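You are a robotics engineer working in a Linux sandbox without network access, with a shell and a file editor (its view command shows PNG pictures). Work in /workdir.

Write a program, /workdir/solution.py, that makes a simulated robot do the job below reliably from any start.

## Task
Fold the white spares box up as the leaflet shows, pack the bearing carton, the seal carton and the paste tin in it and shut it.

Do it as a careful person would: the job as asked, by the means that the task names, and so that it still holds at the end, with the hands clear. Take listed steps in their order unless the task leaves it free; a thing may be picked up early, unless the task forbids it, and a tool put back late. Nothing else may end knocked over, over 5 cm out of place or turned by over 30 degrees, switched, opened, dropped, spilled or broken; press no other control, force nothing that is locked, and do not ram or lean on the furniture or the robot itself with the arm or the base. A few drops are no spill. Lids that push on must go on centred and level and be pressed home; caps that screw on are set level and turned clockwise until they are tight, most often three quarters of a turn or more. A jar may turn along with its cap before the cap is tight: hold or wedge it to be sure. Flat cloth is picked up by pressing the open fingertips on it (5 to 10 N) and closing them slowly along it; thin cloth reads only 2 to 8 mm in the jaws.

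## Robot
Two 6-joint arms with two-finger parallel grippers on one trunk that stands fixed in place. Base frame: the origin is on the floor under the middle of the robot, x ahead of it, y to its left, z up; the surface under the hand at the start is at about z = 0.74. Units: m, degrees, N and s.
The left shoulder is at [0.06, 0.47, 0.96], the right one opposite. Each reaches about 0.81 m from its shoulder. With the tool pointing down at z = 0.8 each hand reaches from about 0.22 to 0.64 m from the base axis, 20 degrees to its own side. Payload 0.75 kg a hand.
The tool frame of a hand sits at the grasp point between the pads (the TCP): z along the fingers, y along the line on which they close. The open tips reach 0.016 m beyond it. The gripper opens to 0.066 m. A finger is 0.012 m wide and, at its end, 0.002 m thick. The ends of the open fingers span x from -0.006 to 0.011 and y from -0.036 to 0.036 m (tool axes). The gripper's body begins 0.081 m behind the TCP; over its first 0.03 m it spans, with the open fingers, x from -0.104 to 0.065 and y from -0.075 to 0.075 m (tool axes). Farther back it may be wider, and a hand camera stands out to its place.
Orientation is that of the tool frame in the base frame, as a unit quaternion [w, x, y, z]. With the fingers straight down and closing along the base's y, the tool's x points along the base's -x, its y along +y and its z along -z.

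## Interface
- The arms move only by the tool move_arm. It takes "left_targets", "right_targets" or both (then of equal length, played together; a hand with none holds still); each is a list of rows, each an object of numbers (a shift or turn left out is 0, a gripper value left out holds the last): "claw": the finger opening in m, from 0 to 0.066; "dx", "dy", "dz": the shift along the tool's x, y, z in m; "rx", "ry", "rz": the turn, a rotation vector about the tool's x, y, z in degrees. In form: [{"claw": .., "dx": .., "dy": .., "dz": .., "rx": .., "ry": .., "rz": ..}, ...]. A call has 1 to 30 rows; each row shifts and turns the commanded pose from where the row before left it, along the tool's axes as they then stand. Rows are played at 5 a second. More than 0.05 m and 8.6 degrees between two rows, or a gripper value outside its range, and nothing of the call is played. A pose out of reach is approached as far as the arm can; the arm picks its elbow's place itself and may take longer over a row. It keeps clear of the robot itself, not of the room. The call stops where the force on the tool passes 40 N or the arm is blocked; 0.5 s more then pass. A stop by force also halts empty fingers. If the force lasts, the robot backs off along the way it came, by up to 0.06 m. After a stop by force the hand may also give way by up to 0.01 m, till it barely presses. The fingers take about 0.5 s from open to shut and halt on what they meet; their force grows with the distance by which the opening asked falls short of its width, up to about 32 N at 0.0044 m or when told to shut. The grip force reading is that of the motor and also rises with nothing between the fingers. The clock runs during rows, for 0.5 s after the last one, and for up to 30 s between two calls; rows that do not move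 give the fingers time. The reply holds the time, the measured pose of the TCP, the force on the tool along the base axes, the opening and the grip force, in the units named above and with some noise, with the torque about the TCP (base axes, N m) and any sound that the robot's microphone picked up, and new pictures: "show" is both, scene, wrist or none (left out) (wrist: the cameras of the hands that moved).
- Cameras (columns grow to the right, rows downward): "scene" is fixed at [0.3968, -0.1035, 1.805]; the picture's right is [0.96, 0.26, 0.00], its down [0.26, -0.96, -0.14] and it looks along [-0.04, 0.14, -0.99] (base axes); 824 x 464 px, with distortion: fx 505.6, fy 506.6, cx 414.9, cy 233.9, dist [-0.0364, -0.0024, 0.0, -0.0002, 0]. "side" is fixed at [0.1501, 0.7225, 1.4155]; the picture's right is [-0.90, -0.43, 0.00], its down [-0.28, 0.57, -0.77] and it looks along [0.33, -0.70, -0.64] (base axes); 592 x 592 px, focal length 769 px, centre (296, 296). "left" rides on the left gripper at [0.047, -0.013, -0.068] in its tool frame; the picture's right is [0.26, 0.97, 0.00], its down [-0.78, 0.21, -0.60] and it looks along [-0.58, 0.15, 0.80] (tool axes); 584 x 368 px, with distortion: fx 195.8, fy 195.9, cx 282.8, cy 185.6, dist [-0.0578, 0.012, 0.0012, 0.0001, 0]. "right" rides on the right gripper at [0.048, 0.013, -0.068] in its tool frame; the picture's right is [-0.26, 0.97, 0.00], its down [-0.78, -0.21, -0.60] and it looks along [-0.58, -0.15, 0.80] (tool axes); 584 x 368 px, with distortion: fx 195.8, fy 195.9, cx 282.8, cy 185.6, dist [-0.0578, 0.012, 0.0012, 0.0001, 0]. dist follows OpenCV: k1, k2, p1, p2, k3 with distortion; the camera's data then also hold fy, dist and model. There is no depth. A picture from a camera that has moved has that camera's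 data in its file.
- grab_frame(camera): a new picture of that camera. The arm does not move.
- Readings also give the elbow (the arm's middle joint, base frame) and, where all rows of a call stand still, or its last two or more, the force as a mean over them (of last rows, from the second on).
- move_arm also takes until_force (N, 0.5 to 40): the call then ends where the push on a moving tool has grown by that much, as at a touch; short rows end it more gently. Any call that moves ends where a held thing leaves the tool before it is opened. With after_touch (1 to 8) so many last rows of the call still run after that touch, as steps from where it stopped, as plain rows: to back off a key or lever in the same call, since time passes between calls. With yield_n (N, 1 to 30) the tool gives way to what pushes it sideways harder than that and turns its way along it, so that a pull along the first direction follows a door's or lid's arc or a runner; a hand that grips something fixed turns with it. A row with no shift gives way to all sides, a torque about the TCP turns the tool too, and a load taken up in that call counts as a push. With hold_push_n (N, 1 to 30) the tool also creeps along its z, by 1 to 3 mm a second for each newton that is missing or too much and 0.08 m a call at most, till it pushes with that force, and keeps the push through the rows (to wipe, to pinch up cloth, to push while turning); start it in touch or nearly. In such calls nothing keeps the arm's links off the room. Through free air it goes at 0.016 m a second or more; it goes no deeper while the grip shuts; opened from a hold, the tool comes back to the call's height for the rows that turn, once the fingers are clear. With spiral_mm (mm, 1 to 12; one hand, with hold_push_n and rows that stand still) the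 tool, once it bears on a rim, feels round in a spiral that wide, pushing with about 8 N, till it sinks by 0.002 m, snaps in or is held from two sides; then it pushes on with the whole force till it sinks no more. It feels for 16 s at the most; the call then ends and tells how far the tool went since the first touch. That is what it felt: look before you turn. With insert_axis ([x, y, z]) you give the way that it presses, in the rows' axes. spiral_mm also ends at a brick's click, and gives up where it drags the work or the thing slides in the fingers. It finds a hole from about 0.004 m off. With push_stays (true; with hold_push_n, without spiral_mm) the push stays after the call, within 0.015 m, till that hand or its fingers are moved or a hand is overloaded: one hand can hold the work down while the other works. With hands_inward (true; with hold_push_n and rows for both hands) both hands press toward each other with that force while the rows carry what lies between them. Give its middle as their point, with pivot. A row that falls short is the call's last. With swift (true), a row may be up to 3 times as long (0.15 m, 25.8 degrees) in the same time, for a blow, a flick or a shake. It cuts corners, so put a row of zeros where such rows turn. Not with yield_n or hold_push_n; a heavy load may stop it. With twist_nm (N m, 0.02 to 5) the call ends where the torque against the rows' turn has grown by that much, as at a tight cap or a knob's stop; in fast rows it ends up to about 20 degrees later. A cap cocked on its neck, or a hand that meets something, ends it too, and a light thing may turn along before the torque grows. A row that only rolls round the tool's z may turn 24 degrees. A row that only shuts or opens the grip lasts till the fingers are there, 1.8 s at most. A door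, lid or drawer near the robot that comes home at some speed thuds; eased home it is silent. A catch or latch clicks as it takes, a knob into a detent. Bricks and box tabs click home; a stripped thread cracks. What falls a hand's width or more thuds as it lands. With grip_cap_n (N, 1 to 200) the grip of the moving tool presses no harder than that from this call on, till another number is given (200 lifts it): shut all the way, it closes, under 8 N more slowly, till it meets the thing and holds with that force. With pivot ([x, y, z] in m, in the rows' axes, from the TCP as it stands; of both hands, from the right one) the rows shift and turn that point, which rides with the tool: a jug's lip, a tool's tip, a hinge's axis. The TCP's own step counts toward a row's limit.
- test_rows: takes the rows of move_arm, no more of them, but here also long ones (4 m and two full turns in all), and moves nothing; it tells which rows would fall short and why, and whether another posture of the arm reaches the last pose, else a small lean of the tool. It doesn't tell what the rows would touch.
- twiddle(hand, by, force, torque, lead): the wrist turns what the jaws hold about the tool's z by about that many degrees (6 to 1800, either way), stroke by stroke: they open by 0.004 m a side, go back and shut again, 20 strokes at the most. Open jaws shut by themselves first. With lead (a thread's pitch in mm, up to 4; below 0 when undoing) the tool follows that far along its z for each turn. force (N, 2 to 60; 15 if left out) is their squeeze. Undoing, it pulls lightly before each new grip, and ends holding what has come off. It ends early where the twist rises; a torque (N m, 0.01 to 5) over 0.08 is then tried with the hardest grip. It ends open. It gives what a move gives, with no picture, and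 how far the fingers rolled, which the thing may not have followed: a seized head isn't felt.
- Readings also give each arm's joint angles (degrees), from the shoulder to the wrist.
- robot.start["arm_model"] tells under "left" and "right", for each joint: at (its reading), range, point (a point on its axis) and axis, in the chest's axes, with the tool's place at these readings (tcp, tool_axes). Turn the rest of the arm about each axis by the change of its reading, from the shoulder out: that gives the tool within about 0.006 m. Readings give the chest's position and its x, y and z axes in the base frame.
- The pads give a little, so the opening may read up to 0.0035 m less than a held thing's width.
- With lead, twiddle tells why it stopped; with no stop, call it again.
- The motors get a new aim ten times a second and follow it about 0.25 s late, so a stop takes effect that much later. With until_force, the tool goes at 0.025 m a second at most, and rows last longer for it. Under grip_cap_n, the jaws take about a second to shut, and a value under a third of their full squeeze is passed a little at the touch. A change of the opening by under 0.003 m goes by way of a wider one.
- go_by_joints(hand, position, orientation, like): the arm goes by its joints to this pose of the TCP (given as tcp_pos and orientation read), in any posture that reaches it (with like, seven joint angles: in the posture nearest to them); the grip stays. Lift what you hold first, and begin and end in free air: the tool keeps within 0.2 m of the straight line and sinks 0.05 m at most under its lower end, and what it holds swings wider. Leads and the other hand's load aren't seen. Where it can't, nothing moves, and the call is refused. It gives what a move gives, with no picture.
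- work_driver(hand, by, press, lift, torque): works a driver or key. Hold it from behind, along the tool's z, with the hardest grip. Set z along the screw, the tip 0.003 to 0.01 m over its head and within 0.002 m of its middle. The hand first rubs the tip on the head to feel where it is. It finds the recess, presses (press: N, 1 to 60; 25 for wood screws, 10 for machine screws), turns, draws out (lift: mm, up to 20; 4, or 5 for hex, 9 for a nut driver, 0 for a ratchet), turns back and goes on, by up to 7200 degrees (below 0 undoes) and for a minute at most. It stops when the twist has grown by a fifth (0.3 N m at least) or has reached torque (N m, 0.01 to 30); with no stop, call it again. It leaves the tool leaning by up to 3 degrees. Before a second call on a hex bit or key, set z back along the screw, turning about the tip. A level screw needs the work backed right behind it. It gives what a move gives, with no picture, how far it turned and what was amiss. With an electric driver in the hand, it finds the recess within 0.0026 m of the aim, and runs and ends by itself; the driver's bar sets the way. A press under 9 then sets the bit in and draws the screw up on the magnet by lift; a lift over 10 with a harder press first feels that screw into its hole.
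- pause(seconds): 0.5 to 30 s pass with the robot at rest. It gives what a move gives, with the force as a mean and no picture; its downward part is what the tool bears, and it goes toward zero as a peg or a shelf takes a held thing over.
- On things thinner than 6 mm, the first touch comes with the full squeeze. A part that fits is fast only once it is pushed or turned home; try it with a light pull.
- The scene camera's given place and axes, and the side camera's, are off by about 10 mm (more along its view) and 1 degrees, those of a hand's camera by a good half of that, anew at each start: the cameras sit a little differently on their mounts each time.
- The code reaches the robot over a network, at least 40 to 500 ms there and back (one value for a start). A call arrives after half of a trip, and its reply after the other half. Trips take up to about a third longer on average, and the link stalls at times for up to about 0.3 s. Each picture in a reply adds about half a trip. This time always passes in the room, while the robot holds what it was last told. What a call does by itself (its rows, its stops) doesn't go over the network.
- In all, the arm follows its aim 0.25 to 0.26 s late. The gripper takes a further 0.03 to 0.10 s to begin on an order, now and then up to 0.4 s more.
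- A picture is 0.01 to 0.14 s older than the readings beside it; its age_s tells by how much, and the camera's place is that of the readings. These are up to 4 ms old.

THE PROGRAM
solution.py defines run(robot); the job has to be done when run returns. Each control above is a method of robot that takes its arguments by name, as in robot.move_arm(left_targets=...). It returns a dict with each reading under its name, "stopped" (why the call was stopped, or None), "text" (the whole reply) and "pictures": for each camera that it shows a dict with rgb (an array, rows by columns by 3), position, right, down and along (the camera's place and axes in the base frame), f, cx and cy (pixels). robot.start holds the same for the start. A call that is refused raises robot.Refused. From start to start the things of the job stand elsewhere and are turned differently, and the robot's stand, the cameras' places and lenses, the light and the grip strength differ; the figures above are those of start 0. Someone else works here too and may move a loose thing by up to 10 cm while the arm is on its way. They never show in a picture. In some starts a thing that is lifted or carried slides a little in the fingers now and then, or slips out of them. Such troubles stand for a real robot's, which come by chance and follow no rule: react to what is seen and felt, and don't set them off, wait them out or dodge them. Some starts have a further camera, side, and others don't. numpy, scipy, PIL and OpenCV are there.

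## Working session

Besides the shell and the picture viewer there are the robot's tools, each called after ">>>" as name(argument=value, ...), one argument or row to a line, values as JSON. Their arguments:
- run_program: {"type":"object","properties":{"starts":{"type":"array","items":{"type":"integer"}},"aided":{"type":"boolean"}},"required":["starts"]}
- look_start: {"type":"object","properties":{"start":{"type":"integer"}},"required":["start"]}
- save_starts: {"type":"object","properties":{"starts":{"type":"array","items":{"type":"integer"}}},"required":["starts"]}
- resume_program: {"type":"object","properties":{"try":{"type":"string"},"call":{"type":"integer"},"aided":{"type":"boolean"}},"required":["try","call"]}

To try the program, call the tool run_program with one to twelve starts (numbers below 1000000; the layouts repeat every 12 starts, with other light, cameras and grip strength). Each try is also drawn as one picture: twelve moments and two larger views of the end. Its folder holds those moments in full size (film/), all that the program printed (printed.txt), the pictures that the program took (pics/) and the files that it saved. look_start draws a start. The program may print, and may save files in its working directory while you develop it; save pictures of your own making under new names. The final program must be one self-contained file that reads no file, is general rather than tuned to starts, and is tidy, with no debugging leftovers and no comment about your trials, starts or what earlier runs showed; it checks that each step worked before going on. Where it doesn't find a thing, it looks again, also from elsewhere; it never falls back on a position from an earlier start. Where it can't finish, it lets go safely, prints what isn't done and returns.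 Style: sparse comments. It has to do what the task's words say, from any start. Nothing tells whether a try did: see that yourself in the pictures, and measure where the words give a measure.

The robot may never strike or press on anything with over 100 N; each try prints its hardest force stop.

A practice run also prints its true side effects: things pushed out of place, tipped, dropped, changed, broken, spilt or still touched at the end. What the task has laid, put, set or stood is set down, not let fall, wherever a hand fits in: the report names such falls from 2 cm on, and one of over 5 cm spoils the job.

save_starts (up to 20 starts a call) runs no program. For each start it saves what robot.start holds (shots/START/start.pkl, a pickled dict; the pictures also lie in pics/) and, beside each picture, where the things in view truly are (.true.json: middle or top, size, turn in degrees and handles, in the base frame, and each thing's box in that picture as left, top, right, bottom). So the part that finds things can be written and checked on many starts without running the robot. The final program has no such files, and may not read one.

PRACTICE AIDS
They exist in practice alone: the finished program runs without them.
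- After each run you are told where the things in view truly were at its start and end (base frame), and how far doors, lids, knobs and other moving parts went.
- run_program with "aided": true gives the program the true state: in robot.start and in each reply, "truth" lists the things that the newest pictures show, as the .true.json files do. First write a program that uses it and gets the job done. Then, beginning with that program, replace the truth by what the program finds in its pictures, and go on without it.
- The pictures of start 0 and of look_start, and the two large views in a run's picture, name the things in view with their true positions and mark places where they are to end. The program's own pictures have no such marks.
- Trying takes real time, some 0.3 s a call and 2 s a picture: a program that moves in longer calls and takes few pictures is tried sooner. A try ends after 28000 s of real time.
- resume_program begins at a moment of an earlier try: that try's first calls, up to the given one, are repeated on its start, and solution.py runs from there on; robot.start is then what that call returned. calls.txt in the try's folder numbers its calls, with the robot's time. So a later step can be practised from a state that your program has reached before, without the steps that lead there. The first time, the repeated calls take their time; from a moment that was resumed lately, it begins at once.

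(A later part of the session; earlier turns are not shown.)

```bash
cd /workdir; ls runs/002_start0 runs/002_start0/pics; cut -c1-260 runs/002_start0/printed.txt | grep -v '^left_\|^chest\|^right_[eojgm]'; head -3 runs/002_start0/calls.txt | cut -c1-300
```

```text
runs/002_start0:
calls.txt
film
film.png
pics
printed.txt
solution.py

runs/002_start0/pics:
000_left.json
000_left.png
000_right.json
000_right.png
000_scene.json
000_scene.png
000_side.json
000_side.png
055_right.json
055_right.png
055_scene.json
055_scene.png
070_right.json
070_right.png
071_side.json
071_side.png
/workdir/runs/002_start0 ['stopped', 'text', 't', 'left_tcp_pos', 'left_orientation', 'left_contact_force', 'left_moment', 'left_opening', 'left_gripper_force', 'left_joint angles', 'left_elbow', 'right_tcp_pos', 'right_orientation', 'right_contact_force', 'ri
[{'name': 'white spares box', 'centre': [0.364, -0.027, 0.741], 'size': [0.173, 0.163, 0.003], 'yaw': 179.0, 'tilt': 0, 'foot_top_z': [0.74, 0.743]}, {'name': 'bearing carton', 'centre': [0.414, 0.277, 0.749], 'size': [0.058, 0.034, 0.019], 'yaw': -27.0, 'tilt
pause 1.6 [0.2899, -0.0016, 1.0352] [-0.004, -0.001, 1.0, -0.007] [-6.5, -14.1, -7.7] [63.8, 39.2, 0.0, 35.3, 0.0, 106.3, 63.7] None 0.6
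t: 1.6
right_tcp_pos: [0.2899, -0.0016, 1.0352]
right_contact_force: [-6.5, -14.1, -7.7]
dict_keys(['stopped', 'text', 't', 'left_tcp_pos', 'left_orientation', 'left_contact_force', 'left_mean force', 'left_moment', 'left_opening', 'left_gripper_force', 'left_joint angles', 'left_elbow', 'right_tcp_pos', 'right_orientation', 'right_contact_force',
zero 2.3 [0.2901, -0.0014, 1.0353] [-0.003, -0.001, 1.0, -0.006] [-6.7, -13.1, -6.5] [63.8, 39.2, 0.0, 35.3, 0.0, 106.4, 63.7] None 0.9
zero 3.1 [0.2902, -0.0014, 1.0355] [-0.003, -0.001, 1.0, -0.006] [-5.2, -11.3, -5.3] [63.8, 39.2, 0.0, 35.2, 0.0, 106.4, 63.7] None 1.2
zero 3.9 [0.2902, -0.0013, 1.0356] [-0.003, -0.001, 1.0, -0.006] [-5.5, -10.2, -5.9] [63.8, 39.2, 0.0, 35.2, 0.0, 106.4, 63.7] None 1.5
t: 3.9
right_tcp_pos: [0.2902, -0.0013, 1.0356]
right_contact_force: [-5.5, -10.2, -5.9]
right joints allow a turn about the tool's z of: [110.0, -230.0]
dz1 5.4 [0.2901, -0.0015, 0.9726] [-0.009, -0.001, 1.0, -0.018] [8.1, 17.8, 3.2] [63.9, 37.7, 0.0, 50.2, 0.0, 94.5, 63.6] None 2.1
dz-1 7.0 [0.2897, -0.0022, 1.0389] [-0.002, -0.001, 1.0, -0.004] [-8.9, -16.8, -8.9] [63.8, 38.6, 0.0, 35.7, 0.0, 106.2, 63.7] None 3.0
dz-1 8.3 [0.289, -0.0042, 1.0705] [-0.001, -0.001, 1.0, -0.003] [-2.9, -5.3, -1.8] [63.8, 46.6, 0.0, 13.9, 0.0, 119.8, 63.7] None 3.6
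dz1 9.9 [0.2898, -0.0021, 1.0024] [-0.009, -0.001, 1.0, -0.018] [9.1, 19.8, 5.3] [63.8, 38.2, 0.0, 43.5, 0.0, 100.6, 63.6] None 4.2
dx1 11.5 [0.2413, -0.0027, 1.0046] [-0.007, -0.002, 1.0, -0.018] [6.3, 18.2, 5.6] [68.8, 32.1, 0.0, 53.8, 0.0, 96.3, 68.5] None 4.7
dx-1 13.0 [0.287, -0.0044, 1.0202] [-0.002, -0.001, 1.0, -0.004] [-8.4, -16.6, -7.3] [64.0, 36.0, 0.0, 44.0, 0.0, 100.5, 63.9] None 5.7
dx-1 14.8 [0.3375, -0.0039, 1.0196] [-0.002, -0.001, 1.0, -0.004] [-9.5, -15.8, -6.1] [59.2, 47.5, 0.0, 22.9, 0.0, 110.1, 59.1] None 6.4
dx1 16.4 [0.2917, -0.0026, 1.0036] [-0.009, -0.002, 1.0, -0.017] [9.8, 20.2, 5.2] [63.7, 38.4, 0.0, 43.0, 0.0, 100.9, 63.4] None 7.0
dy1 17.7 [0.2898, 0.0242, 1.0193] [-0.002, -0.002, 1.0, -0.003] [-4.2, -9.4, -2.9] [65.1, 50.6, 0.0, 16.9, 0.0, 113.0, 64.8] None 7.5
dy-1 19.3 [0.2887, -0.0217, 1.004] [-0.008, 0.0, 1.0, -0.017] [8.7, 15.8, 4.3] [63.0, 32.6, 0.0, 53.0, 0.0, 96.6, 62.9] None 8.5
dy-1 20.9 [0.2896, -0.073, 1.0074] [-0.008, -0.001, 1.0, -0.015] [6.8, 12.2, 3.6] [60.0, 21.5, 0.0, 70.4, 0.0, 90.0, 59.8] None 9.2
dy1 22.4 [0.2892, -0.027, 1.0196] [-0.001, -0.002, 1.0, -0.003] [-6.6, -14.2, -6.5] [62.7, 30.0, 0.0, 54.4, 0.0, 96.0, 62.4] None 9.8
small+ 23.2 [0.2887, -0.0261, 1.0194] [-0.001, -0.002, 1.0, -0.003] [-0.9, -3.8, 1.1] [62.8, 30.2, 0.0, 54.1, 0.0, 96.1, 62.5] None 10.1
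small+ 23.9 [0.289, -0.0254, 1.017] [-0.001, -0.002, 1.0, -0.003] [2.9, 5.4, 4.1] [62.8, 30.2, 0.0, 54.6, 0.0, 95.5, 62.5] None 10.8
small+ 24.7 [0.2894, -0.0249, 1.0156] [0.0, -0.002, 1.0, -0.002] [3.0, 3.7, 4.7] [62.8, 30.2, 0.0, 54.8, 0.0, 95.2, 62.5] None 11.1
small+ 25.5 [0.2892, -0.0251, 1.0123] [-0.001, -0.002, 1.0, -0.003] [2.8, 4.1, 5.1] [62.8, 30.2, 0.0, 55.5, 0.0, 94.6, 62.5] None 11.4
small+ 26.2 [0.289, -0.0251, 1.0106] [-0.001, -0.002, 1.0, -0.003] [0.8, 2.4, 3.8] [62.8, 30.2, 0.0, 55.8, 0.0, 94.3, 62.5] None 11.7
small+ 27.0 [0.2891, -0.025, 1.0072] [-0.001, -0.002, 1.0, -0.003] [3.3, 5.7, 5.6] [62.8, 30.2, 0.0, 56.4, 0.0, 93.7, 62.5] None 12.0
small+ 27.8 [0.2892, -0.0247, 1.0068] [-0.001, -0.002, 1.0, -0.003] [2.3, 3.6, 4.0] [62.8, 30.2, 0.0, 56.5, 0.0, 93.6, 62.5] None 12.4
small+ 28.5 [0.2891, -0.0246, 1.0037] [-0.001, -0.002, 1.0, -0.003] [2.8, 5.2, 5.2] [62.8, 30.2, 0.0, 57.0, 0.0, 93.1, 62.5] None 12.9
small- 29.3 [0.2891, -0.0246, 1.0035] [-0.001, -0.002, 1.0, -0.003] [-2.5, -6.4, -1.9] [62.8, 30.2, 0.0, 57.1, 0.0, 93.1, 62.5] None 13.5
small- 30.0 [0.2888, -0.0257, 1.0035] [-0.002, -0.002, 1.0, -0.005] [-5.2, -8.5, -4.8] [62.8, 30.3, 0.0, 57.0, 0.0, 93.4, 62.5] None 13.8
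small- 30.8 [0.2884, -0.0256, 1.0059] [-0.002, -0.002, 1.0, -0.005] [-7.0, -12.7, -5.0] [62.8, 30.3, 0.0, 56.6, 0.0, 93.9, 62.6] None 14.2
small- 31.6 [0.2882, -0.0258, 1.0071] [-0.003, -0.002, 1.0, -0.006] [-5.6, -12.1, -5.7] [62.8, 30.3, 0.0, 56.3, 0.0, 94.2, 62.6] None 14.5
small- 32.3 [0.2882, -0.0255, 1.01] [-0.002, -0.002, 1.0, -0.005] [-5.5, -11.7, -5.4] [62.8, 30.3, 0.0, 55.8, 0.0, 94.7, 62.6] None 14.8
small- 33.1 [0.2882, -0.0257, 1.0126] [-0.002, -0.002, 1.0, -0.005] [-6.2, -12.3, -6.8] [62.8, 30.3, 0.0, 55.3, 0.0, 95.1, 62.6] None 15.1
small- 33.9 [0.288, -0.0258, 1.0142] [-0.002, -0.002, 1.0, -0.005] [-6.4, -13.4, -6.7] [62.8, 30.3, 0.0, 54.9, 0.0, 95.5, 62.6] None 15.4
small- 34.6 [0.2883, -0.0257, 1.0175] [-0.002, -0.002, 1.0, -0.004] [-6.7, -13.0, -6.2] [62.8, 30.3, 0.0, 54.3, 0.0, 96.0, 62.6] None 16.1
smallx+ 35.4 [0.288, -0.0256, 1.0177] [-0.002, -0.002, 1.0, -0.004] [-0.4, -2.1, -0.4] [62.9, 30.3, 0.0, 54.2, 0.0, 96.0, 62.6] None 16.5
smallx+ 36.1 [0.2868, -0.025, 1.0177] [-0.002, -0.002, 1.0, -0.004] [3.2, 3.8, 2.6] [63.0, 30.3, 0.0, 54.2, 0.0, 96.0, 62.8] None 16.8
smallx+ 36.9 [0.2845, -0.0248, 1.0164] [-0.003, -0.002, 1.0, -0.006] [5.4, 7.8, 4.4] [63.3, 30.3, 0.0, 54.5, 0.0, 96.0, 63.0] None 17.2
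smallx+ 37.7 [0.2829, -0.0244, 1.0146] [-0.004, -0.002, 1.0, -0.008] [4.7, 9.4, 4.2] [63.5, 30.3, 0.0, 54.8, 0.0, 95.9, 63.2] None 17.5
smallx+ 38.4 [0.2811, -0.0242, 1.0129] [-0.005, -0.002, 1.0, -0.01] [5.3, 11.0, 5.2] [63.6, 30.3, 0.0, 55.2, 0.0, 95.7, 63.4] None 17.8
smallx+ 39.2 [0.2792, -0.0242, 1.0109] [-0.005, -0.002, 1.0, -0.011] [5.7, 12.6, 5.0] [63.8, 30.3, 0.0, 55.6, 0.0, 95.6, 63.6] None 18.2
smallx- 40.0 [0.279, -0.0242, 1.0106] [-0.005, -0.002, 1.0, -0.011] [0.1, 0.0, -1.1] [63.9, 30.3, 0.0, 55.7, 0.0, 95.5, 63.6] None 18.9
smallx- 40.7 [0.2792, -0.0242, 1.0107] [-0.004, -0.002, 1.0, -0.011] [0.2, 0.8, -0.7] [63.8, 30.3, 0.0, 55.7, 0.0, 95.5, 63.6] None 19.2
smallx- 41.5 [0.2819, -0.0245, 1.0118] [-0.004, -0.001, 1.0, -0.01] [-5.9, -10.2, -5.8] [63.5, 30.3, 0.0, 55.4, 0.0, 95.5, 63.4] None 19.5
smallx- 42.2 [0.2832, -0.0245, 1.0139] [-0.003, -0.001, 1.0, -0.008] [-7.0, -11.1, -5.9] [63.4, 30.3, 0.0, 55.0, 0.0, 95.7, 63.3] None 19.8
smallx- 43.0 [0.2855, -0.0249, 1.0159] [-0.003, -0.001, 1.0, -0.006] [-7.1, -13.4, -6.4] [63.2, 30.3, 0.0, 54.6, 0.0, 95.8, 63.0] None 20.2
smallx- 43.8 [0.2873, -0.0246, 1.0187] [-0.001, -0.001, 1.0, -0.003] [-8.4, -14.6, -7.0] [63.0, 30.4, 0.0, 54.0, 0.0, 96.1, 62.9] None 20.5
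{'stopped': None, 'text': 'right hand would fall short: row 1, 2 (row 1: the arm is stretched; short by 0.048 m and 0.0 degrees; no clear posture reaches the last pose from here)', 'right hand would fall short': 'row 1, 2 (row 1: the arm is stretched; short by
gbj 45.2 [0.3588, -0.0999, 0.8483] [-0.002, 0.0, 1.0, -0.003] [0.8, 2.2, 4.1] [51.1, 31.9, 0.0, 84.8, 0.0, 63.6, 51.1] None 21.3
t: 45.2
right_tcp_pos: [0.3588, -0.0999, 0.8483]
right_contact_force: [0.8, 2.2, 4.1]
shut 46.8 [0.3588, -0.1014, 0.8462] [-0.003, -0.001, 1.0, -0.004] [2.0, 0.7, 3.1] [51.0, 32.0, 0.0, 85.1, -0.1, 63.5, 50.8] None 23.2
16
touch 51.4 [0.3588, -0.1008, 0.7602] [-0.002, -0.001, 1.0, -0.003] [-0.3, 0.4, 1.8] [51.0, 41.0, 0.0, 87.6, 0.0, 51.7, 50.8] stopped in row 20 (right hand): the force on the tool changed by as much as was asked; the commanded pose now lies on the row's line, a
t: 51.4
right_tcp_pos: [0.3588, -0.1008, 0.7602]
right_contact_force: [-0.3, 0.4, 1.8]
right joints allow a turn about the tool's z of: [120.0, -220.0]
stopped in row 20 (right hand): the force on the tool changed by as much as was asked; the commanded pose now lies on the row's line, as far along as the tool got
zero 52.1 [0.3587, -0.1008, 0.7602] [-0.002, -0.001, 1.0, -0.003] [-0.1, -1.8, -0.9] [51.0, 41.0, 0.0, 87.6, 0.0, 51.8, 50.9] None 25.8
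zero 52.9 [0.3588, -0.1009, 0.7602] [-0.002, -0.002, 1.0, -0.003] [-0.6, -1.8, -0.4] [51.0, 41.0, 0.0, 87.6, 0.0, 51.8, 50.9] None 26.6
zero 53.6 [0.3588, -0.1009, 0.7603] [-0.002, -0.002, 1.0, -0.003] [1.0, -0.6, -0.5] [51.0, 41.0, 0.0, 87.6, -0.1, 51.8, 50.9] None 27.2
press 54.4 [0.3588, -0.1009, 0.7602] [-0.002, -0.002, 1.0, -0.003] [0.3, -2.0, 1.1] [51.0, 41.0, 0.0, 87.6, -0.1, 51.8, 50.9] None 27.7
press 55.2 [0.3588, -0.1009, 0.7602] [-0.002, -0.002, 1.0, -0.003] [-0.8, -1.8, 3.7] [51.0, 41.0, 0.0, 87.6, -0.1, 51.8, 50.9] None 28.2
press 55.9 [0.3589, -0.1007, 0.7602] [-0.001, -0.002, 1.0, -0.003] [0.1, -3.3, 6.7] [51.0, 41.0, 0.0, 87.6, -0.1, 51.7, 50.9] None 28.8
press 56.7 [0.359, -0.1006, 0.7602] [-0.001, -0.002, 1.0, -0.003] [-1.6, -3.2, 8.1] [51.0, 41.1, 0.0, 87.6, -0.1, 51.7, 50.9] None 29.4
press 57.5 [0.3594, -0.1003, 0.7602] [0.0, -0.002, 1.0, -0.002] [-3.4, -5.1, 9.7] [51.0, 41.1, 0.0, 87.6, -0.1, 51.5, 50.9] None 30.1
press 58.2 [0.3596, -0.0999, 0.7602] [0.001, -0.002, 1.0, -0.001] [-5.3, -8.0, 11.8] [51.1, 41.1, 0.0, 87.6, -0.1, 51.4, 50.9] None 31.0
press 59.0 [0.3599, -0.099, 0.7601] [0.002, -0.002, 1.0, 0.001] [-5.3, -7.9, 14.1] [51.1, 41.1, 0.0, 87.5, -0.1, 51.2, 50.9] None 31.6
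press 59.7 [0.3602, -0.0988, 0.76] [0.003, -0.002, 1.0, 0.001] [-7.9, -9.6, 17.1] [51.1, 41.1, 0.0, 87.5, -0.1, 51.1, 50.9] None 32.1
dict_keys(['stopped', 'text', 'taken', 'truth', 'pictures']) taken
rel 60.7 [0.3603, -0.0986, 0.76] [0.003, -0.002, 1.0, 0.002] [-7.9, -10.3, 13.7] [51.1, 41.1, 0.0, 87.5, -0.1, 51.1, 50.9] None 33.9
rel 61.5 [0.3604, -0.0985, 0.76] [0.003, -0.002, 1.0, 0.002] [-4.2, -3.4, 10.8] [51.1, 41.1, 0.0, 87.5, -0.1, 51.1, 50.9] None 34.4
rel 62.2 [0.3604, -0.0985, 0.7601] [0.003, -0.002, 1.0, 0.002] [-2.7, -3.2, 8.2] [51.1, 41.1, 0.0, 87.4, -0.1, 51.1, 50.9] None 34.9
rel 63.0 [0.3603, -0.0985, 0.7601] [0.003, -0.002, 1.0, 0.002] [-1.2, -0.9, 3.4] [51.1, 41.1, 0.0, 87.4, -0.1, 51.2, 50.9] None 35.5
rel 63.7 [0.36, -0.0989, 0.7601] [0.002, -0.002, 1.0, 0.001] [4.9, 6.6, 1.5] [51.1, 41.1, 0.0, 87.4, -0.1, 51.3, 50.9] None 36.7
rel 64.5 [0.3589, -0.1009, 0.7602] [-0.002, -0.002, 1.0, -0.003] [2.4, 2.5, -0.8] [51.1, 41.1, 0.0, 87.5, -0.1, 51.9, 50.9] None 37.5
rel 65.3 [0.3579, -0.1018, 0.7599] [-0.004, -0.002, 1.0, -0.007] [1.6, 2.0, -2.0] [51.1, 41.1, 0.0, 87.5, -0.1, 52.3, 50.9] None 38.0
rel 66.0 [0.3573, -0.1026, 0.7604] [-0.005, -0.002, 1.0, -0.008] [2.9, 3.2, -3.4] [51.1, 41.1, 0.0, 87.5, -0.1, 52.6, 50.9] None 38.3
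rel 66.8 [0.3567, -0.1036, 0.7605] [-0.007, -0.002, 1.0, -0.01] [2.6, 3.7, -4.7] [51.1, 41.1, 0.0, 87.5, -0.1, 52.9, 50.9] None 38.6
rel 67.5 [0.3558, -0.1048, 0.7614] [-0.01, -0.002, 1.0, -0.013] [3.2, 2.6, -5.0] [51.1, 41.0, 0.0, 87.5, -0.1, 53.4, 50.9] None 38.9
rel 68.3 [0.3559, -0.1043, 0.7655] [-0.009, -0.002, 1.0, -0.013] [3.5, 4.1, -5.2] [51.1, 40.5, 0.0, 87.5, -0.1, 53.8, 50.9] None 39.3
rel 69.1 [0.3556, -0.1049, 0.7675] [-0.01, -0.002, 1.0, -0.014] [2.0, 2.0, -4.8] [51.1, 40.2, 0.0, 87.5, -0.1, 54.3, 50.9] None 39.9
rel 69.8 [0.3558, -0.1044, 0.7705] [-0.009, -0.002, 1.0, -0.013] [3.4, 3.3, -6.1] [51.1, 39.9, 0.0, 87.5, -0.1, 54.5, 50.9] None 40.2
rel 70.6 [0.3556, -0.1048, 0.7737] [-0.01, -0.002, 1.0, -0.014] [1.7, 2.5, -5.4] [51.1, 39.5, 0.0, 87.5, -0.1, 55.0, 50.9] None 40.6
[{'name': 'white spares box', 'centre': [0.366, -0.025, 0.741], 'size': [0.173, 0.163, 0.003], 'yaw': 179.0, 'tilt': 0, 'foot_top_z': [0.74, 0.743]}, {'name': 'bearing carton', 'centre': [0.414, 0.277, 0.749], 'size': [0.058, 0.034, 0.019], 'yaw': -27.0, 'tilt
1 1.6 s pause
2 2.3 s move_arm
3 3.1 s move_arm
```

View /workdir/runs/002_start0/film.png

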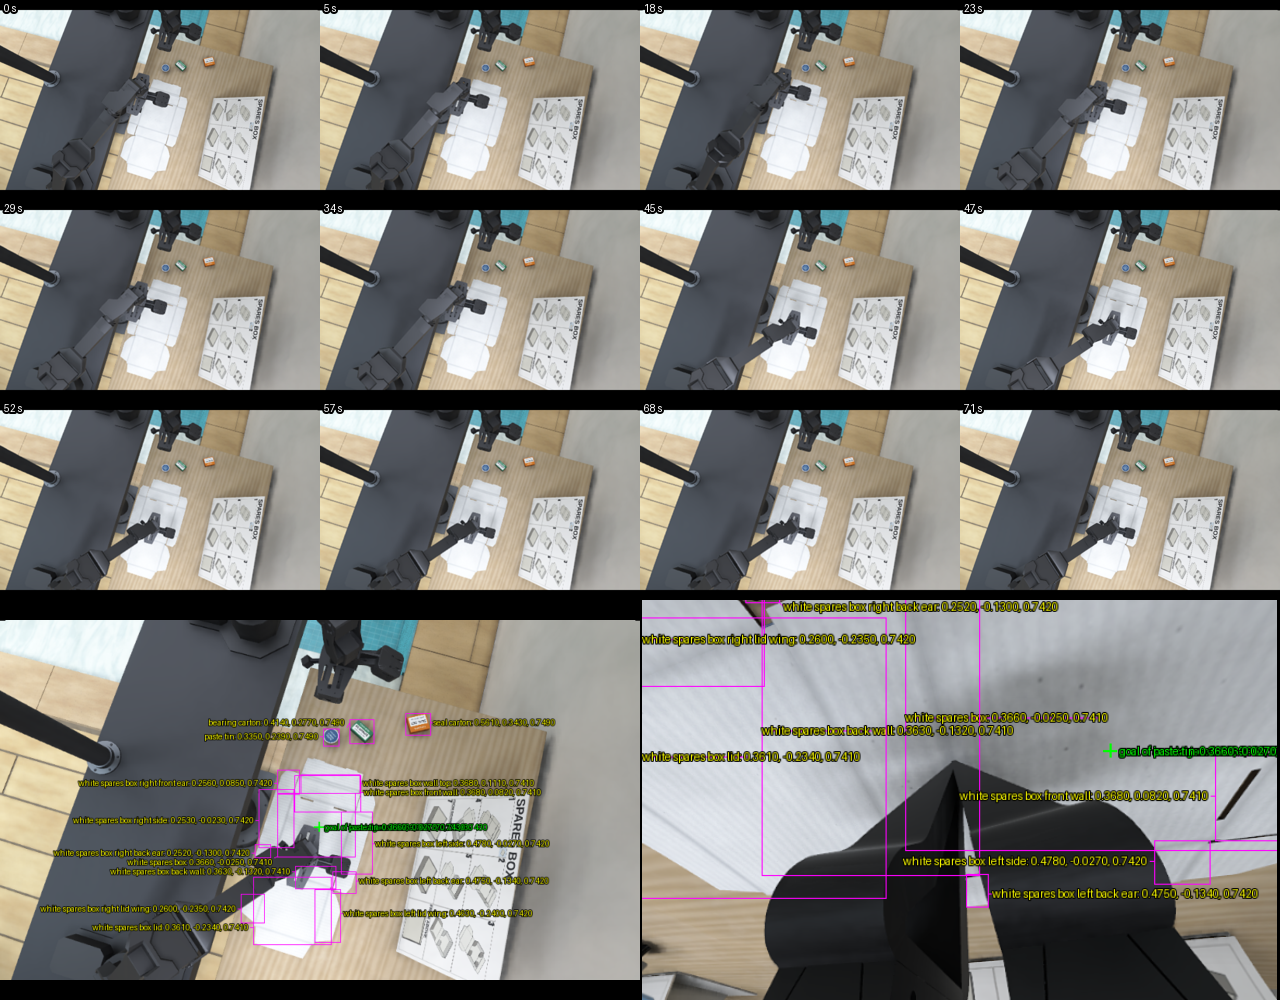

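```bash
cd /workdir && mkdir -p dev && cat > dev/u.py <<'EOF'
import json,pickle,glob,numpy as np,cv2
def load(i):
    T={}
    for f in glob.glob(f'/workdir/shots/{i}/pics/*.true.json'):
        for t in json.load(open(f))['things']: T[t['name'].replace('white spares box','box').replace('box ','')]=t
    return pickle.load(open(f'/workdir/shots/{i}/start.pkl','rb')),T
def proj(p,P):
    R=np.array([p['right'],p['down'],p['along']]); c=(P-p['position'])@R.T
    x=c[...,0]/c[...,2];y=c[...,1]/c[...,2]
    k1,k2,p1,p2,k3=p.get('dist',[0]*5);r=x*x+y*y;g=1+r*(k1+r*(k2+r*k3))
    return np.stack([p['f']*(x*g+2*p1*x*y+p2*(r+2*x*x))+p['cx'],p.get('fy',p['f'])*(y*g+p1*(r+2*y*y)+2*p2*x*y)+p['cy']],-1)
EOF
cat > dev/rect.py <<'EOF'
from u import *
out=[]
for i,c in [(0,'side'),(5,'side')]:
    s,T=load(i);p=s['pictures'][c];b=T['box'];a=np.radians(b['yaw']-180)
    X,Y=np.meshgrid(np.arange(-160,160,1/2.5)/1e3,np.arange(220,-360,-1/2.5)/1e3)
    P=np.stack([b['centre'][0]+X*np.cos(a)-Y*np.sin(a),b['centre'][1]+X*np.sin(a)+Y*np.cos(a),X*0+.742],-1)
    uv=proj(p,P).astype(np.float32)
    out.append(cv2.remap(p['rgb'][...,::-1].copy(),uv[...,0],uv[...,1],cv2.INTER_CUBIC))
cv2.imwrite('../my/rect.png',np.hstack(out))
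# precise pivots
acc={}
for i in range(12):
    s,T=load(i);b=T['box']
    c=np.array(b['centre'][:2])
    ps=[np.array(T[n]['centre'][:2]) for n in ['inner wall','lid'] if n in T]
    far=T.get('lid',T['back wall'])
    d=np.array(T['inner wall']['centre'][:2])-far['centre'][:2];d/=np.linalg.norm(d)
    R=np.array([[d[1],-d[0]],d])
    for n,t in T.items():
        if 'pivot' in t:
            acc.setdefault(n,[]).append(np.r_[R@(t['pivot'][:2]-c),R@(t['centre'][:2]-c),R@(t.get('handles',[t['centre']])[0][:2]-c)])
for n,v in acc.items(): print(n,len(v),np.round(np.mean(v,0)*1e3,1))
EOF
cd dev && python3 rect.py
```

```text
Traceback (most recent call last):
  File "/workdir/dev/rect.py", line 17, in <module>
    d=np.array(T['inner wall']['centre'][:2])-far['centre'][:2];d/=np.linalg.norm(d)
               ~^^^^^^^^^^^^^^
KeyError: 'inner wall'
```

View /workdir/my/rect.png

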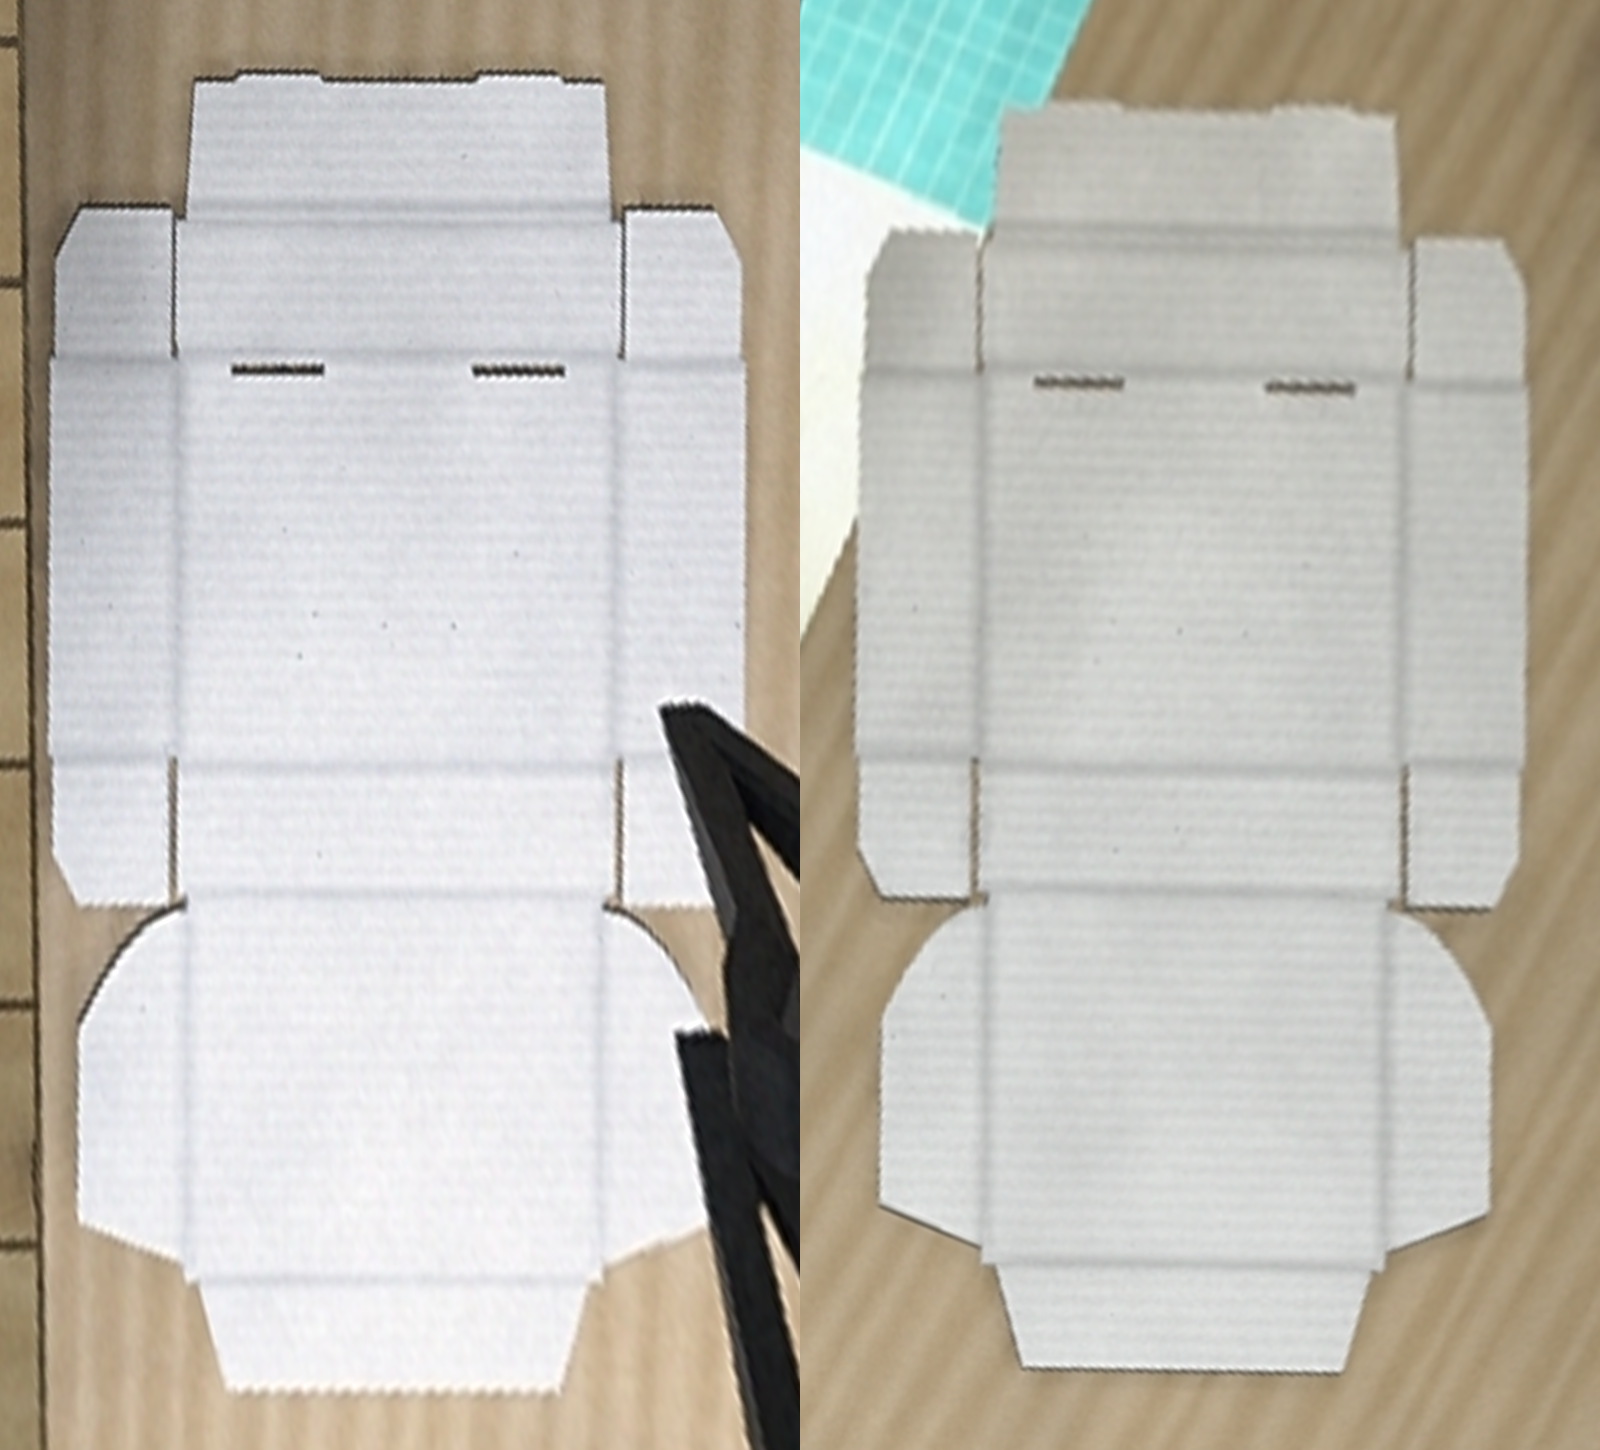

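```bash
cd /workdir && cat > dev/kin.py <<'EOF'
import numpy as np
from scipy.spatial.transform import Rotation
SIDE={'left':1,'right':-1}
UPPER=np.hypot(.3,.05955); CRANK=np.arctan2(.05955,.3); FORE=.3; HAND=.19974
LOW=np.radians([-175,-104,2,-175,-105,-175]); HIGH=np.radians([175,70,178,175,126,175])
def rot(axis,a):
    c,s=np.cos(a),np.sin(a)
    if axis=='z': return np.array([[c,-s,0],[s,c,0],[0,0,1.]])
    if axis=='y': return np.array([[c,0,s],[0,1.,0],[-s,0,c]])
    return np.array([[1.,0,0],[0,c,-s],[0,s,c]])
def pose(R,p):
    T=np.eye(4);T[:3,:3]=R;T[:3,3]=p;return T
def shoulder(h): return np.array([.06,.47*SIDE[h],.96])
def fk(h,q):
    A=rot('z',q[0]);B=A@rot('y',q[1]+q[2]);R=B@rot('z',q[3])@rot('y',q[4])@rot('z',q[5])
    return pose(R,shoulder(h)+UPPER*(A@rot('y',q[1]+CRANK))[:,2]+FORE*B[:,2]+HAND*R[:,2])
def ik(h,T,flip=False):
    w=T[:3,3]-HAND*T[:3,2]-shoulder(h);d=np.linalg.norm(w)
    q1=np.arctan2(w[1],w[0]);bend=np.arccos(np.clip((d*d-UPPER**2-FORE**2)/(2*UPPER*FORE),-1,1))
    q2=np.arctan2(np.hypot(w[0],w[1]),w[2])-np.arctan2(FORE*np.sin(bend),UPPER+FORE*np.cos(bend))-CRANK
    q3=bend+CRANK
    M=(rot('z',q1)@rot('y',q2+q3)).T@T[:3,:3];s=-1 if flip else 1
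    return np.array([q1,q2,q3,np.arctan2(s*M[1,2],s*M[0,2]),s*np.arccos(np.clip(M[2,2],-1,1)),np.arctan2(s*M[2,1],-s*M[2,0])])
def read_pose(r,h):
    w,x,y,z=r[h+'_orientation'];return pose(Rotation.from_quat([x,y,z,w]).as_matrix(),r[h+'_tcp_pos'])
def read_q(r,h):
    q=np.radians(np.delete(r[h+'_joint angles'],2));q[[0,3,5]]*=-SIDE[h];return q
def quat(T):
    x,y,z,w=Rotation.from_matrix(T[:3,:3]).as_quat();return [float(w),float(x),float(y),float(z)]
def row(A,B):
    D=np.linalg.inv(A)@B;v=np.degrees(Rotation.from_matrix(D[:3,:3]).as_rotvec())
    return dict(zip(['dx','dy','dz','rx','ry','rz'],map(float,np.r_[D[:3,3],v])))
def aim(az,lean,roll):
    """fingers lean from straight down toward azimuth az"""
    az,lean,roll=np.radians([az,lean,roll]);return rot('z',az)@rot('y',np.pi-lean)@rot('z',roll)
EOF
cat > solution.py <<'EOF'
import sys; sys.path.insert(0,'/workdir/dev')
from kin import *
import pickle
def run(robot):
    rng=np.random.default_rng(1); log=[]
    Q={}
    park=np.radians([0,-10,110,0,80,0])
    for h in SIDE:
        q=park.copy(); q[0]=-SIDE[h]*.35; T=fk(h,q)
        r=robot.go_by_joints(hand=h,position=T[:3,3].tolist(),orientation=quat(T)); Q[h]=q
        log.append((h,q,q,r))
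    def go(h,q,show=None,claw=None,step=4):
        n=int(np.abs(np.degrees(q-Q[h])).max()/step)+1
        while True:
            Ts=[fk(h,Q[h]+(q-Q[h])*k/n) for k in range(n+1)]
            rows=[row(a,b) for a,b in zip(Ts,Ts[1:])]
            if max(np.linalg.norm([x['rx'],x['ry'],x['rz']]) for x in rows)<8 and max(np.linalg.norm([x['dx'],x['dy'],x['dz']]) for x in rows)<.04: break
            n+=1
        if claw is not None: rows[0]['claw']=claw
        rows.append({})
        for k in range(0,len(rows),30):
            r=robot.move_arm(**{h+'_targets':rows[k:k+30]},**({'show':show} if show and k+30>=len(rows) else {}))
            if r['stopped']: print(r['stopped'])
            extra=r['text'].split('\n')[19:]
            extra=[e for e in extra if 'allow' not in e and 'chest' not in e]
            if extra: print(extra)
        log.append((h,Q[h],q,r)); Q[h]=q
    log.append((None,None,None,robot.grab_frame(camera='scene')))
    b=[t for t in robot.start['truth'] if t['name']=='white spares box'][0]['centre']
    for h in SIDE:
        home=Q[h].copy(); n=0
        while n<14:
            p=np.array([b[0]+rng.uniform(-.08,.1),b[1]+rng.uniform(-.2,.15),rng.uniform(.8,.9)])
            d=p-shoulder(h); az=np.degrees(np.arctan2(d[1],d[0]))
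            T=pose(aim(az+rng.uniform(-50,50),rng.uniform(0,35),rng.uniform(-120,120)),p); q=ik(h,T)
            if q[2]<.6 or q[1]>1.15 or q[4]<.4 or abs(q[5])>2.8: continue
            n+=1
            up=Q[h].copy(); up[1]-=.12; go(h,up)
            up=q.copy(); up[1]-=.12; go(h,up,claw=[.066,0,.03][n%3])
            go(h,q+rng.choice([-1,1],6)*np.radians(2.2))
            go(h,q,show='wrist',step=1)
        up=Q[h].copy(); up[1]-=.12; go(h,up)
        go(h,home)
    pickle.dump(log,open('log.pkl','wb'))
EOF
```

```text
(no output)
```

>>> run_program(
  starts=[0,4,6],
  aided=true,
)

```text
start 0: the program ran to its end; ended at 261 s after 124 calls; force stops 0; side effects: none; picture: runs/003_start0/film.png
truly, at the start (base frame, m): white spares box middle [0.364, -0.027, 0.741], turned 179.0 degrees; bearing carton middle [0.414, 0.277, 0.749], turned -27.0 degrees; white spares box inside top [0.364, -0.029, 0.743], turned 179.0 degrees; seal carton middle [0.561, 0.343, 0.749], turned -151.0 degrees; paste tin middle [0.335, 0.239, 0.749], turned -33.0 degrees; white spares box right side middle [0.252, -0.025, 0.741], turned to 0.0 degrees (shut 90.0, open 0.0); white spares box right front ear middle [0.254, 0.083, 0.741], turned to -0.0 degrees (shut 90.0, open 0.0); white spares box front wall middle [0.366, 0.08, 0.741], turned to -0.0 degrees (shut 90.0, open 0.0); white spares box wall top middle [0.367, 0.109, 0.741], turned to -0.0 degrees (shut 90.0, open 0.0); white spares box right back ear middle [0.25, -0.131, 0.741], turned to 0.0 degrees (shut 90.0, open 0.0); white spares box back wall middle [0.362, -0.134, 0.741], turned to -0.0 degrees (shut 90.0, open 0.0); white spares box inner wall middle [0.368, 0.138, 0.741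], turned to -0.0 degrees (shut 90.0, open 0.0); white spares box left side middle [0.476, -0.029, 0.741], turned to 0.0 degrees (shut 90.0, open 0.0); white spares box left front ear middle [0.478, 0.078, 0.741], turned to -0.0 degrees (shut 90.0, open 0.0); white spares box left back ear middle [0.474, -0.136, 0.741], turned to 0.0 degrees (shut 90.0, open 0.0); white spares box right lid wing middle [0.258, -0.237, 0.741], turned to 0.0 degrees (shut 90.0, open 0.0)
truly, at the end (base frame, m): white spares box middle [0.364, -0.027, 0.741], turned 179.0 degrees; bearing carton middle [0.414, 0.277, 0.749], turned -27.0 degrees; white spares box inside top [0.364, -0.029, 0.743], turned 179.0 degrees; seal carton middle [0.561, 0.343, 0.749], turned -151.0 degrees; paste tin middle [0.335, 0.239, 0.749], turned -33.0 degrees; white spares box lid flap middle [0.358, -0.334, 0.741], turned to 0.0 degrees (shut 90.0, open 0.0); white spares box lid middle [0.36, -0.236, 0.741], turned to 0.0 degrees (shut 90.0, open 0.0); white spares box right lid wing middle [0.258, -0.237, 0.741], turned to 0.0 degrees (shut 90.0, open 0.0); white spares box left lid wing middle [0.461, -0.242, 0.741], turned to 0.0 degrees (shut 90.0, open 0.0); push cap middle [0.35, -0.555, 0.746], turned -90.0 degrees; push cap middle [0.44, -0.555, 0.746], turned -90.0 degrees; white spares box back wall middle [0.362, -0.134, 0.741], turned to -0.0 degrees (shut 90.0, open 0.0); white spares box inner wall middle [0.368, 0.138, 0.741], turned to -0.0 degrees (shut 90.0, open 0.0); axle nut middle [0.395, -0.615, 0.747], turned -90.0 degrees; white spares box right back ear middle [0.25, -0.131, 0.741], turned to 0.0 degrees (shut 90.0, open 0.0); white spares box wall top middle [0.367, 0.109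, 0.741], turned to -0.0 degrees (shut 90.0, open 0.0)
truly, parts that move: white spares box right side turns from 90 (shut) to 0 (open) degrees: 0 at the start, 0 to 0 on the way, 0 at the end; white spares box right front ear turns from 90 (shut) to 0 (open) degrees: -0 at the start, -0 to -0 on the way, -0 at the end; white spares box front wall turns from 90 (shut) to 0 (open) degrees: -0 at the start, -0 to -0 on the way, -0 at the end; white spares box wall top turns from 90 (shut) to 0 (open) degrees: -0 at the start, -0 to -0 on the way, -0 at the end; white spares box right back ear turns from 90 (shut) to 0 (open) degrees: 0 at the start, 0 to 0 on the way, 0 at the end; white spares box back wall turns from 90 (shut) to 0 (open) degrees: -0 at the start, -0 to -0 on the way, -0 at the end; white spares box inner wall turns from 90 (shut) to 0 (open) degrees: -0 at the start, -0 to -0 on the way, -0 at the end; white spares box left side turns from 90 (shut) to 0 (open) degrees: 0 at the start, 0 to 0 on the way, 0 at the end

start 4: the program ran to its end; ended at 272 s after 126 calls; force stops 0; side effects: none; picture: runs/003_start4/film.png
truly, at the start (base frame, m): white spares box middle [0.407, -0.038, 0.741], turned -168.0 degrees; bearing carton middle [0.426, 0.224, 0.749], turned -112.0 degrees; white spares box inside top [0.408, -0.04, 0.743], turned -168.0 degrees; seal carton middle [0.584, 0.336, 0.749], turned 152.0 degrees; paste tin middle [0.33, 0.27, 0.749], turned -89.0 degrees; white spares box right side middle [0.297, -0.061, 0.741], turned to 0.0 degrees (shut 90.0, open 0.0); white spares box right front ear middle [0.276, 0.044, 0.741], turned to -0.0 degrees (shut 90.0, open 0.0); white spares box front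 wall middle [0.385, 0.067, 0.741], turned to -0.0 degrees (shut 90.0, open 0.0); white spares box right back ear middle [0.319, -0.165, 0.741], turned to 0.0 degrees (shut 90.0, open 0.0); white spares box wall top middle [0.379, 0.095, 0.741], turned to -0.0 degrees (shut 90.0, open 0.0); white spares box inner wall middle [0.374, 0.123, 0.741], turned to -0.0 degrees (shut 90.0, open 0.0); white spares box back wall middle [0.429, -0.143, 0.741], turned to -0.0 degrees (shut 90.0, open 0.0); white spares box left side middle [0.517, -0.015, 0.741], turned to 0.0 degrees (shut 90.0, open 0.0); white spares box left front ear middle [0.495, 0.09, 0.741], turned to -0.0 degrees (shut 90.0, open 0.0); white spares box right lid wing middle [0.351, -0.267, 0.741], turned to 0.0 degrees (shut 90.0, open 0.0); white spares box left back ear middle [0.539, -0.119, 0.741], turned to 0.0 degrees (shut 90.0, open 0.0)
truly, at the end (base frame, m): white spares box middle [0.407, -0.038, 0.741], turned -168.0 degrees; bearing carton middle [0.426, 0.224, 0.749], turned -112.0 degrees; white spares box inside top [0.408, -0.04, 0.743], turned -168.0 degrees; seal carton middle [0.584, 0.336, 0.749], turned 152.0 degrees; paste tin middle [0.33, 0.27, 0.749], turned -89.0 degrees; white spares box right lid wing middle [0.351, -0.267, 0.741], turned to 0.0 degrees (shut 90.0, open 0.0); white spares box lid flap middle [0.47, -0.338, 0.741], turned to 0.0 degrees (shut 90.0, open 0.0); white spares box lid middle [0.45, -0.243, 0.741], turned to 0.0 degrees (shut 90.0, open 0.0); push cap middle [0.4, -0.555, 0.746], turned -90.0 degrees; white spares box right back ear middle [0.319, -0.166, 0.742], turned to 0.0 degrees (shut 90.0, open 0.0); push cap middle [0.49, -0.555, 0.746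], turned -90.0 degrees; white spares box back wall middle [0.429, -0.143, 0.741], turned to -0.0 degrees (shut 90.0, open 0.0); white spares box inner wall middle [0.373, 0.123, 0.742], turned to -0.0 degrees (shut 90.0, open 0.0); white spares box left lid wing middle [0.55, -0.225, 0.741], turned to -0.0 degrees (shut 90.0, open 0.0); bumper roller middle [0.355, -0.63, 0.749], turned -90.0 degrees; axle nut middle [0.445, -0.615, 0.747], turned -90.0 degrees
truly, parts that move: white spares box right side turns from 90 (shut) to 0 (open) degrees: 0 at the start, 0 to 0 on the way, 0 at the end; white spares box right front ear turns from 90 (shut) to 0 (open) degrees: -0 at the start, -0 to -0 on the way, 0 at the end; white spares box front wall turns from 90 (shut) to 0 (open) degrees: -0 at the start, -0 to -0 on the way, 0 at the end; white spares box right back ear turns from 90 (shut) to 0 (open) degrees: 0 at the start, 0 to 0 on the way, 0 at the end; white spares box wall top turns from 90 (shut) to 0 (open) degrees: -0 at the start, -0 to -0 on the way, -0 at the end; white spares box inner wall turns from 90 (shut) to 0 (open) degrees: -0 at the start, -0 to -0 on the way, -0 at the end; white spares box back wall turns from 90 (shut) to 0 (open) degrees: -0 at the start, -0 to -0 on the way, -0 at the end; white spares box left side turns from 90 (shut) to 0 (open) degrees: 0 at the start, 0 to 0 on the way, 0 at the end

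start 6: the program ran to its end; ended at 287 s after 127 calls; force stops 0; side effects: none; picture: runs/003_start6/film.png
truly, at the start (base frame, m): white spares box middle [0.383, -0.05, 0.741], turned -168.0 degrees; bearing carton middle [0.432, 0.352, 0.749], turned 94.0 degrees; white spares box inside top [0.383, -0.052, 0.743], turned -168.0 degrees; seal carton middle [0.556, 0.231, 0.749], turned -24.0 degrees; paste tin middle [0.382, 0.265, 0.749], turned -14.0 degrees; white spares box right side middle [0.273, -0.074, 0.741], turned to 0.0 degrees (shut 90.0, open 0.0); white spares box front wall middle [0.36, 0.055, 0.741], turned to -0.0 degrees (shut 90.0, open 0.0); white spares box right front ear middle [0.25, 0.031, 0.741], turned to -0.0 degrees (shut 90.0, open 0.0); white spares box wall top middle [0.354, 0.083, 0.741], turned to -0.0 degrees (shut 90.0, open 0.0); white spares box back wall middle [0.406, -0.155, 0.741], turned to -0.0 degrees (shut 90.0, open 0.0); white spares box left side middle [0.492, -0.026, 0.741], turned to 0.0 degrees (shut 90.0, open 0.0); white spares box right back ear middle [0.296, -0.178, 0.741], turned to 0.0 degrees (shut 90.0, open 0.0); white spares box inner wall middle [0.348, 0.111, 0.741], turned to -0.0 degrees (shut 90.0, open 0.0); white spares box left front ear middle [0.469, 0.079, 0.741], turned to -0.0 degrees (shut 90.0, open 0.0); white spares box left back ear middle [0.515, -0.13, 0.741], turned to 0.0 degrees (shut 90.0, open 0.0); white spares box lid middle [0.428, -0.254, 0.741], turned to 0.0 degrees (shut 90.0, open 0.0)
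truly, at the end (base frame, m): white spares box middle [0.383, -0.051, 0.741], turned -168.0 degrees; bearing carton middle [0.432, 0.352, 0.749], turned 94.0 degrees; white spares box inside top [0.383, -0.053, 0.743], turned -168.0 degrees; seal carton middle [0.556, 0.231, 0.749], turned -24.0 degrees; paste tin middle [0.382, 0.265, 0.749], turned -14.0 degrees; white spares box right lid wing middle [0.329, -0.281, 0.741], turned to 0.0 degrees (shut 90.0, open 0.0); white spares box lid flap middle [0.449, -0.351, 0.741], turned to -0.0 degrees (shut 90.0, open 0.0); white spares box lid middle [0.428, -0.256, 0.741], turned to -0.0 degrees (shut 90.0, open 0.0); push cap middle [0.35, -0.555, 0.746], turned -90.0 degrees; white spares box right back ear middle [0.297, -0.18, 0.742], turned to 0.0 degrees (shut 90.0, open 0.0); push cap middle [0.44, -0.555, 0.746], turned -90.0 degrees; white spares box back wall middle [0.406, -0.156, 0.741], turned to 0.0 degrees (shut 90.0, open 0.0); white spares box left lid wing middle [0.528, -0.237, 0.741], turned to 0.0 degrees (shut 90.0, open 0.0); axle nut middle [0.395, -0.615, 0.747], turned -90.0 degrees; bumper roller middle [0.305, -0.63, 0.749], turned -90.0 degrees; white spares box inner wall middle [0.348, 0.109, 0.742], turned to -0.0 degrees (shut 90.0, open 0.0)
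truly, parts that move: white spares box right side turns from 90 (shut) to 0 (open) degrees: 0 at the start, 0 to 0 on the way, 0 at the end; white spares box front wall turns from 90 (shut) to 0 (open) degrees: -0 at the start, -0 to -0 on the way, 0 at the end; white spares box right front ear turns from 90 (shut) to 0 (open) degrees: -0 at the start, -0 to -0 on the way, 0 at the end; white spares box wall top turns from 90 (shut) to 0 (open) degrees: -0 at the start, -0 to -0 on the way, -0 at the end; white spares box back wall turns from 90 (shut) to 0 (open) degrees: -0 at the start, -0 to -0 on the way, 0 at the end; white spares box left side turns from 90 (shut) to 0 (open) degrees: 0 at the start, 0 to 0 on the way, 0 at the end; white spares box right back ear turns from 90 (shut) to 0 (open) degrees: 0 at the start, 0 to 0 on the way, 0 at the end; white spares box inner wall turns from 90 (shut) to 0 (open) degrees: -0 at the start, -0 to -0 on the way, -0 at the end
```

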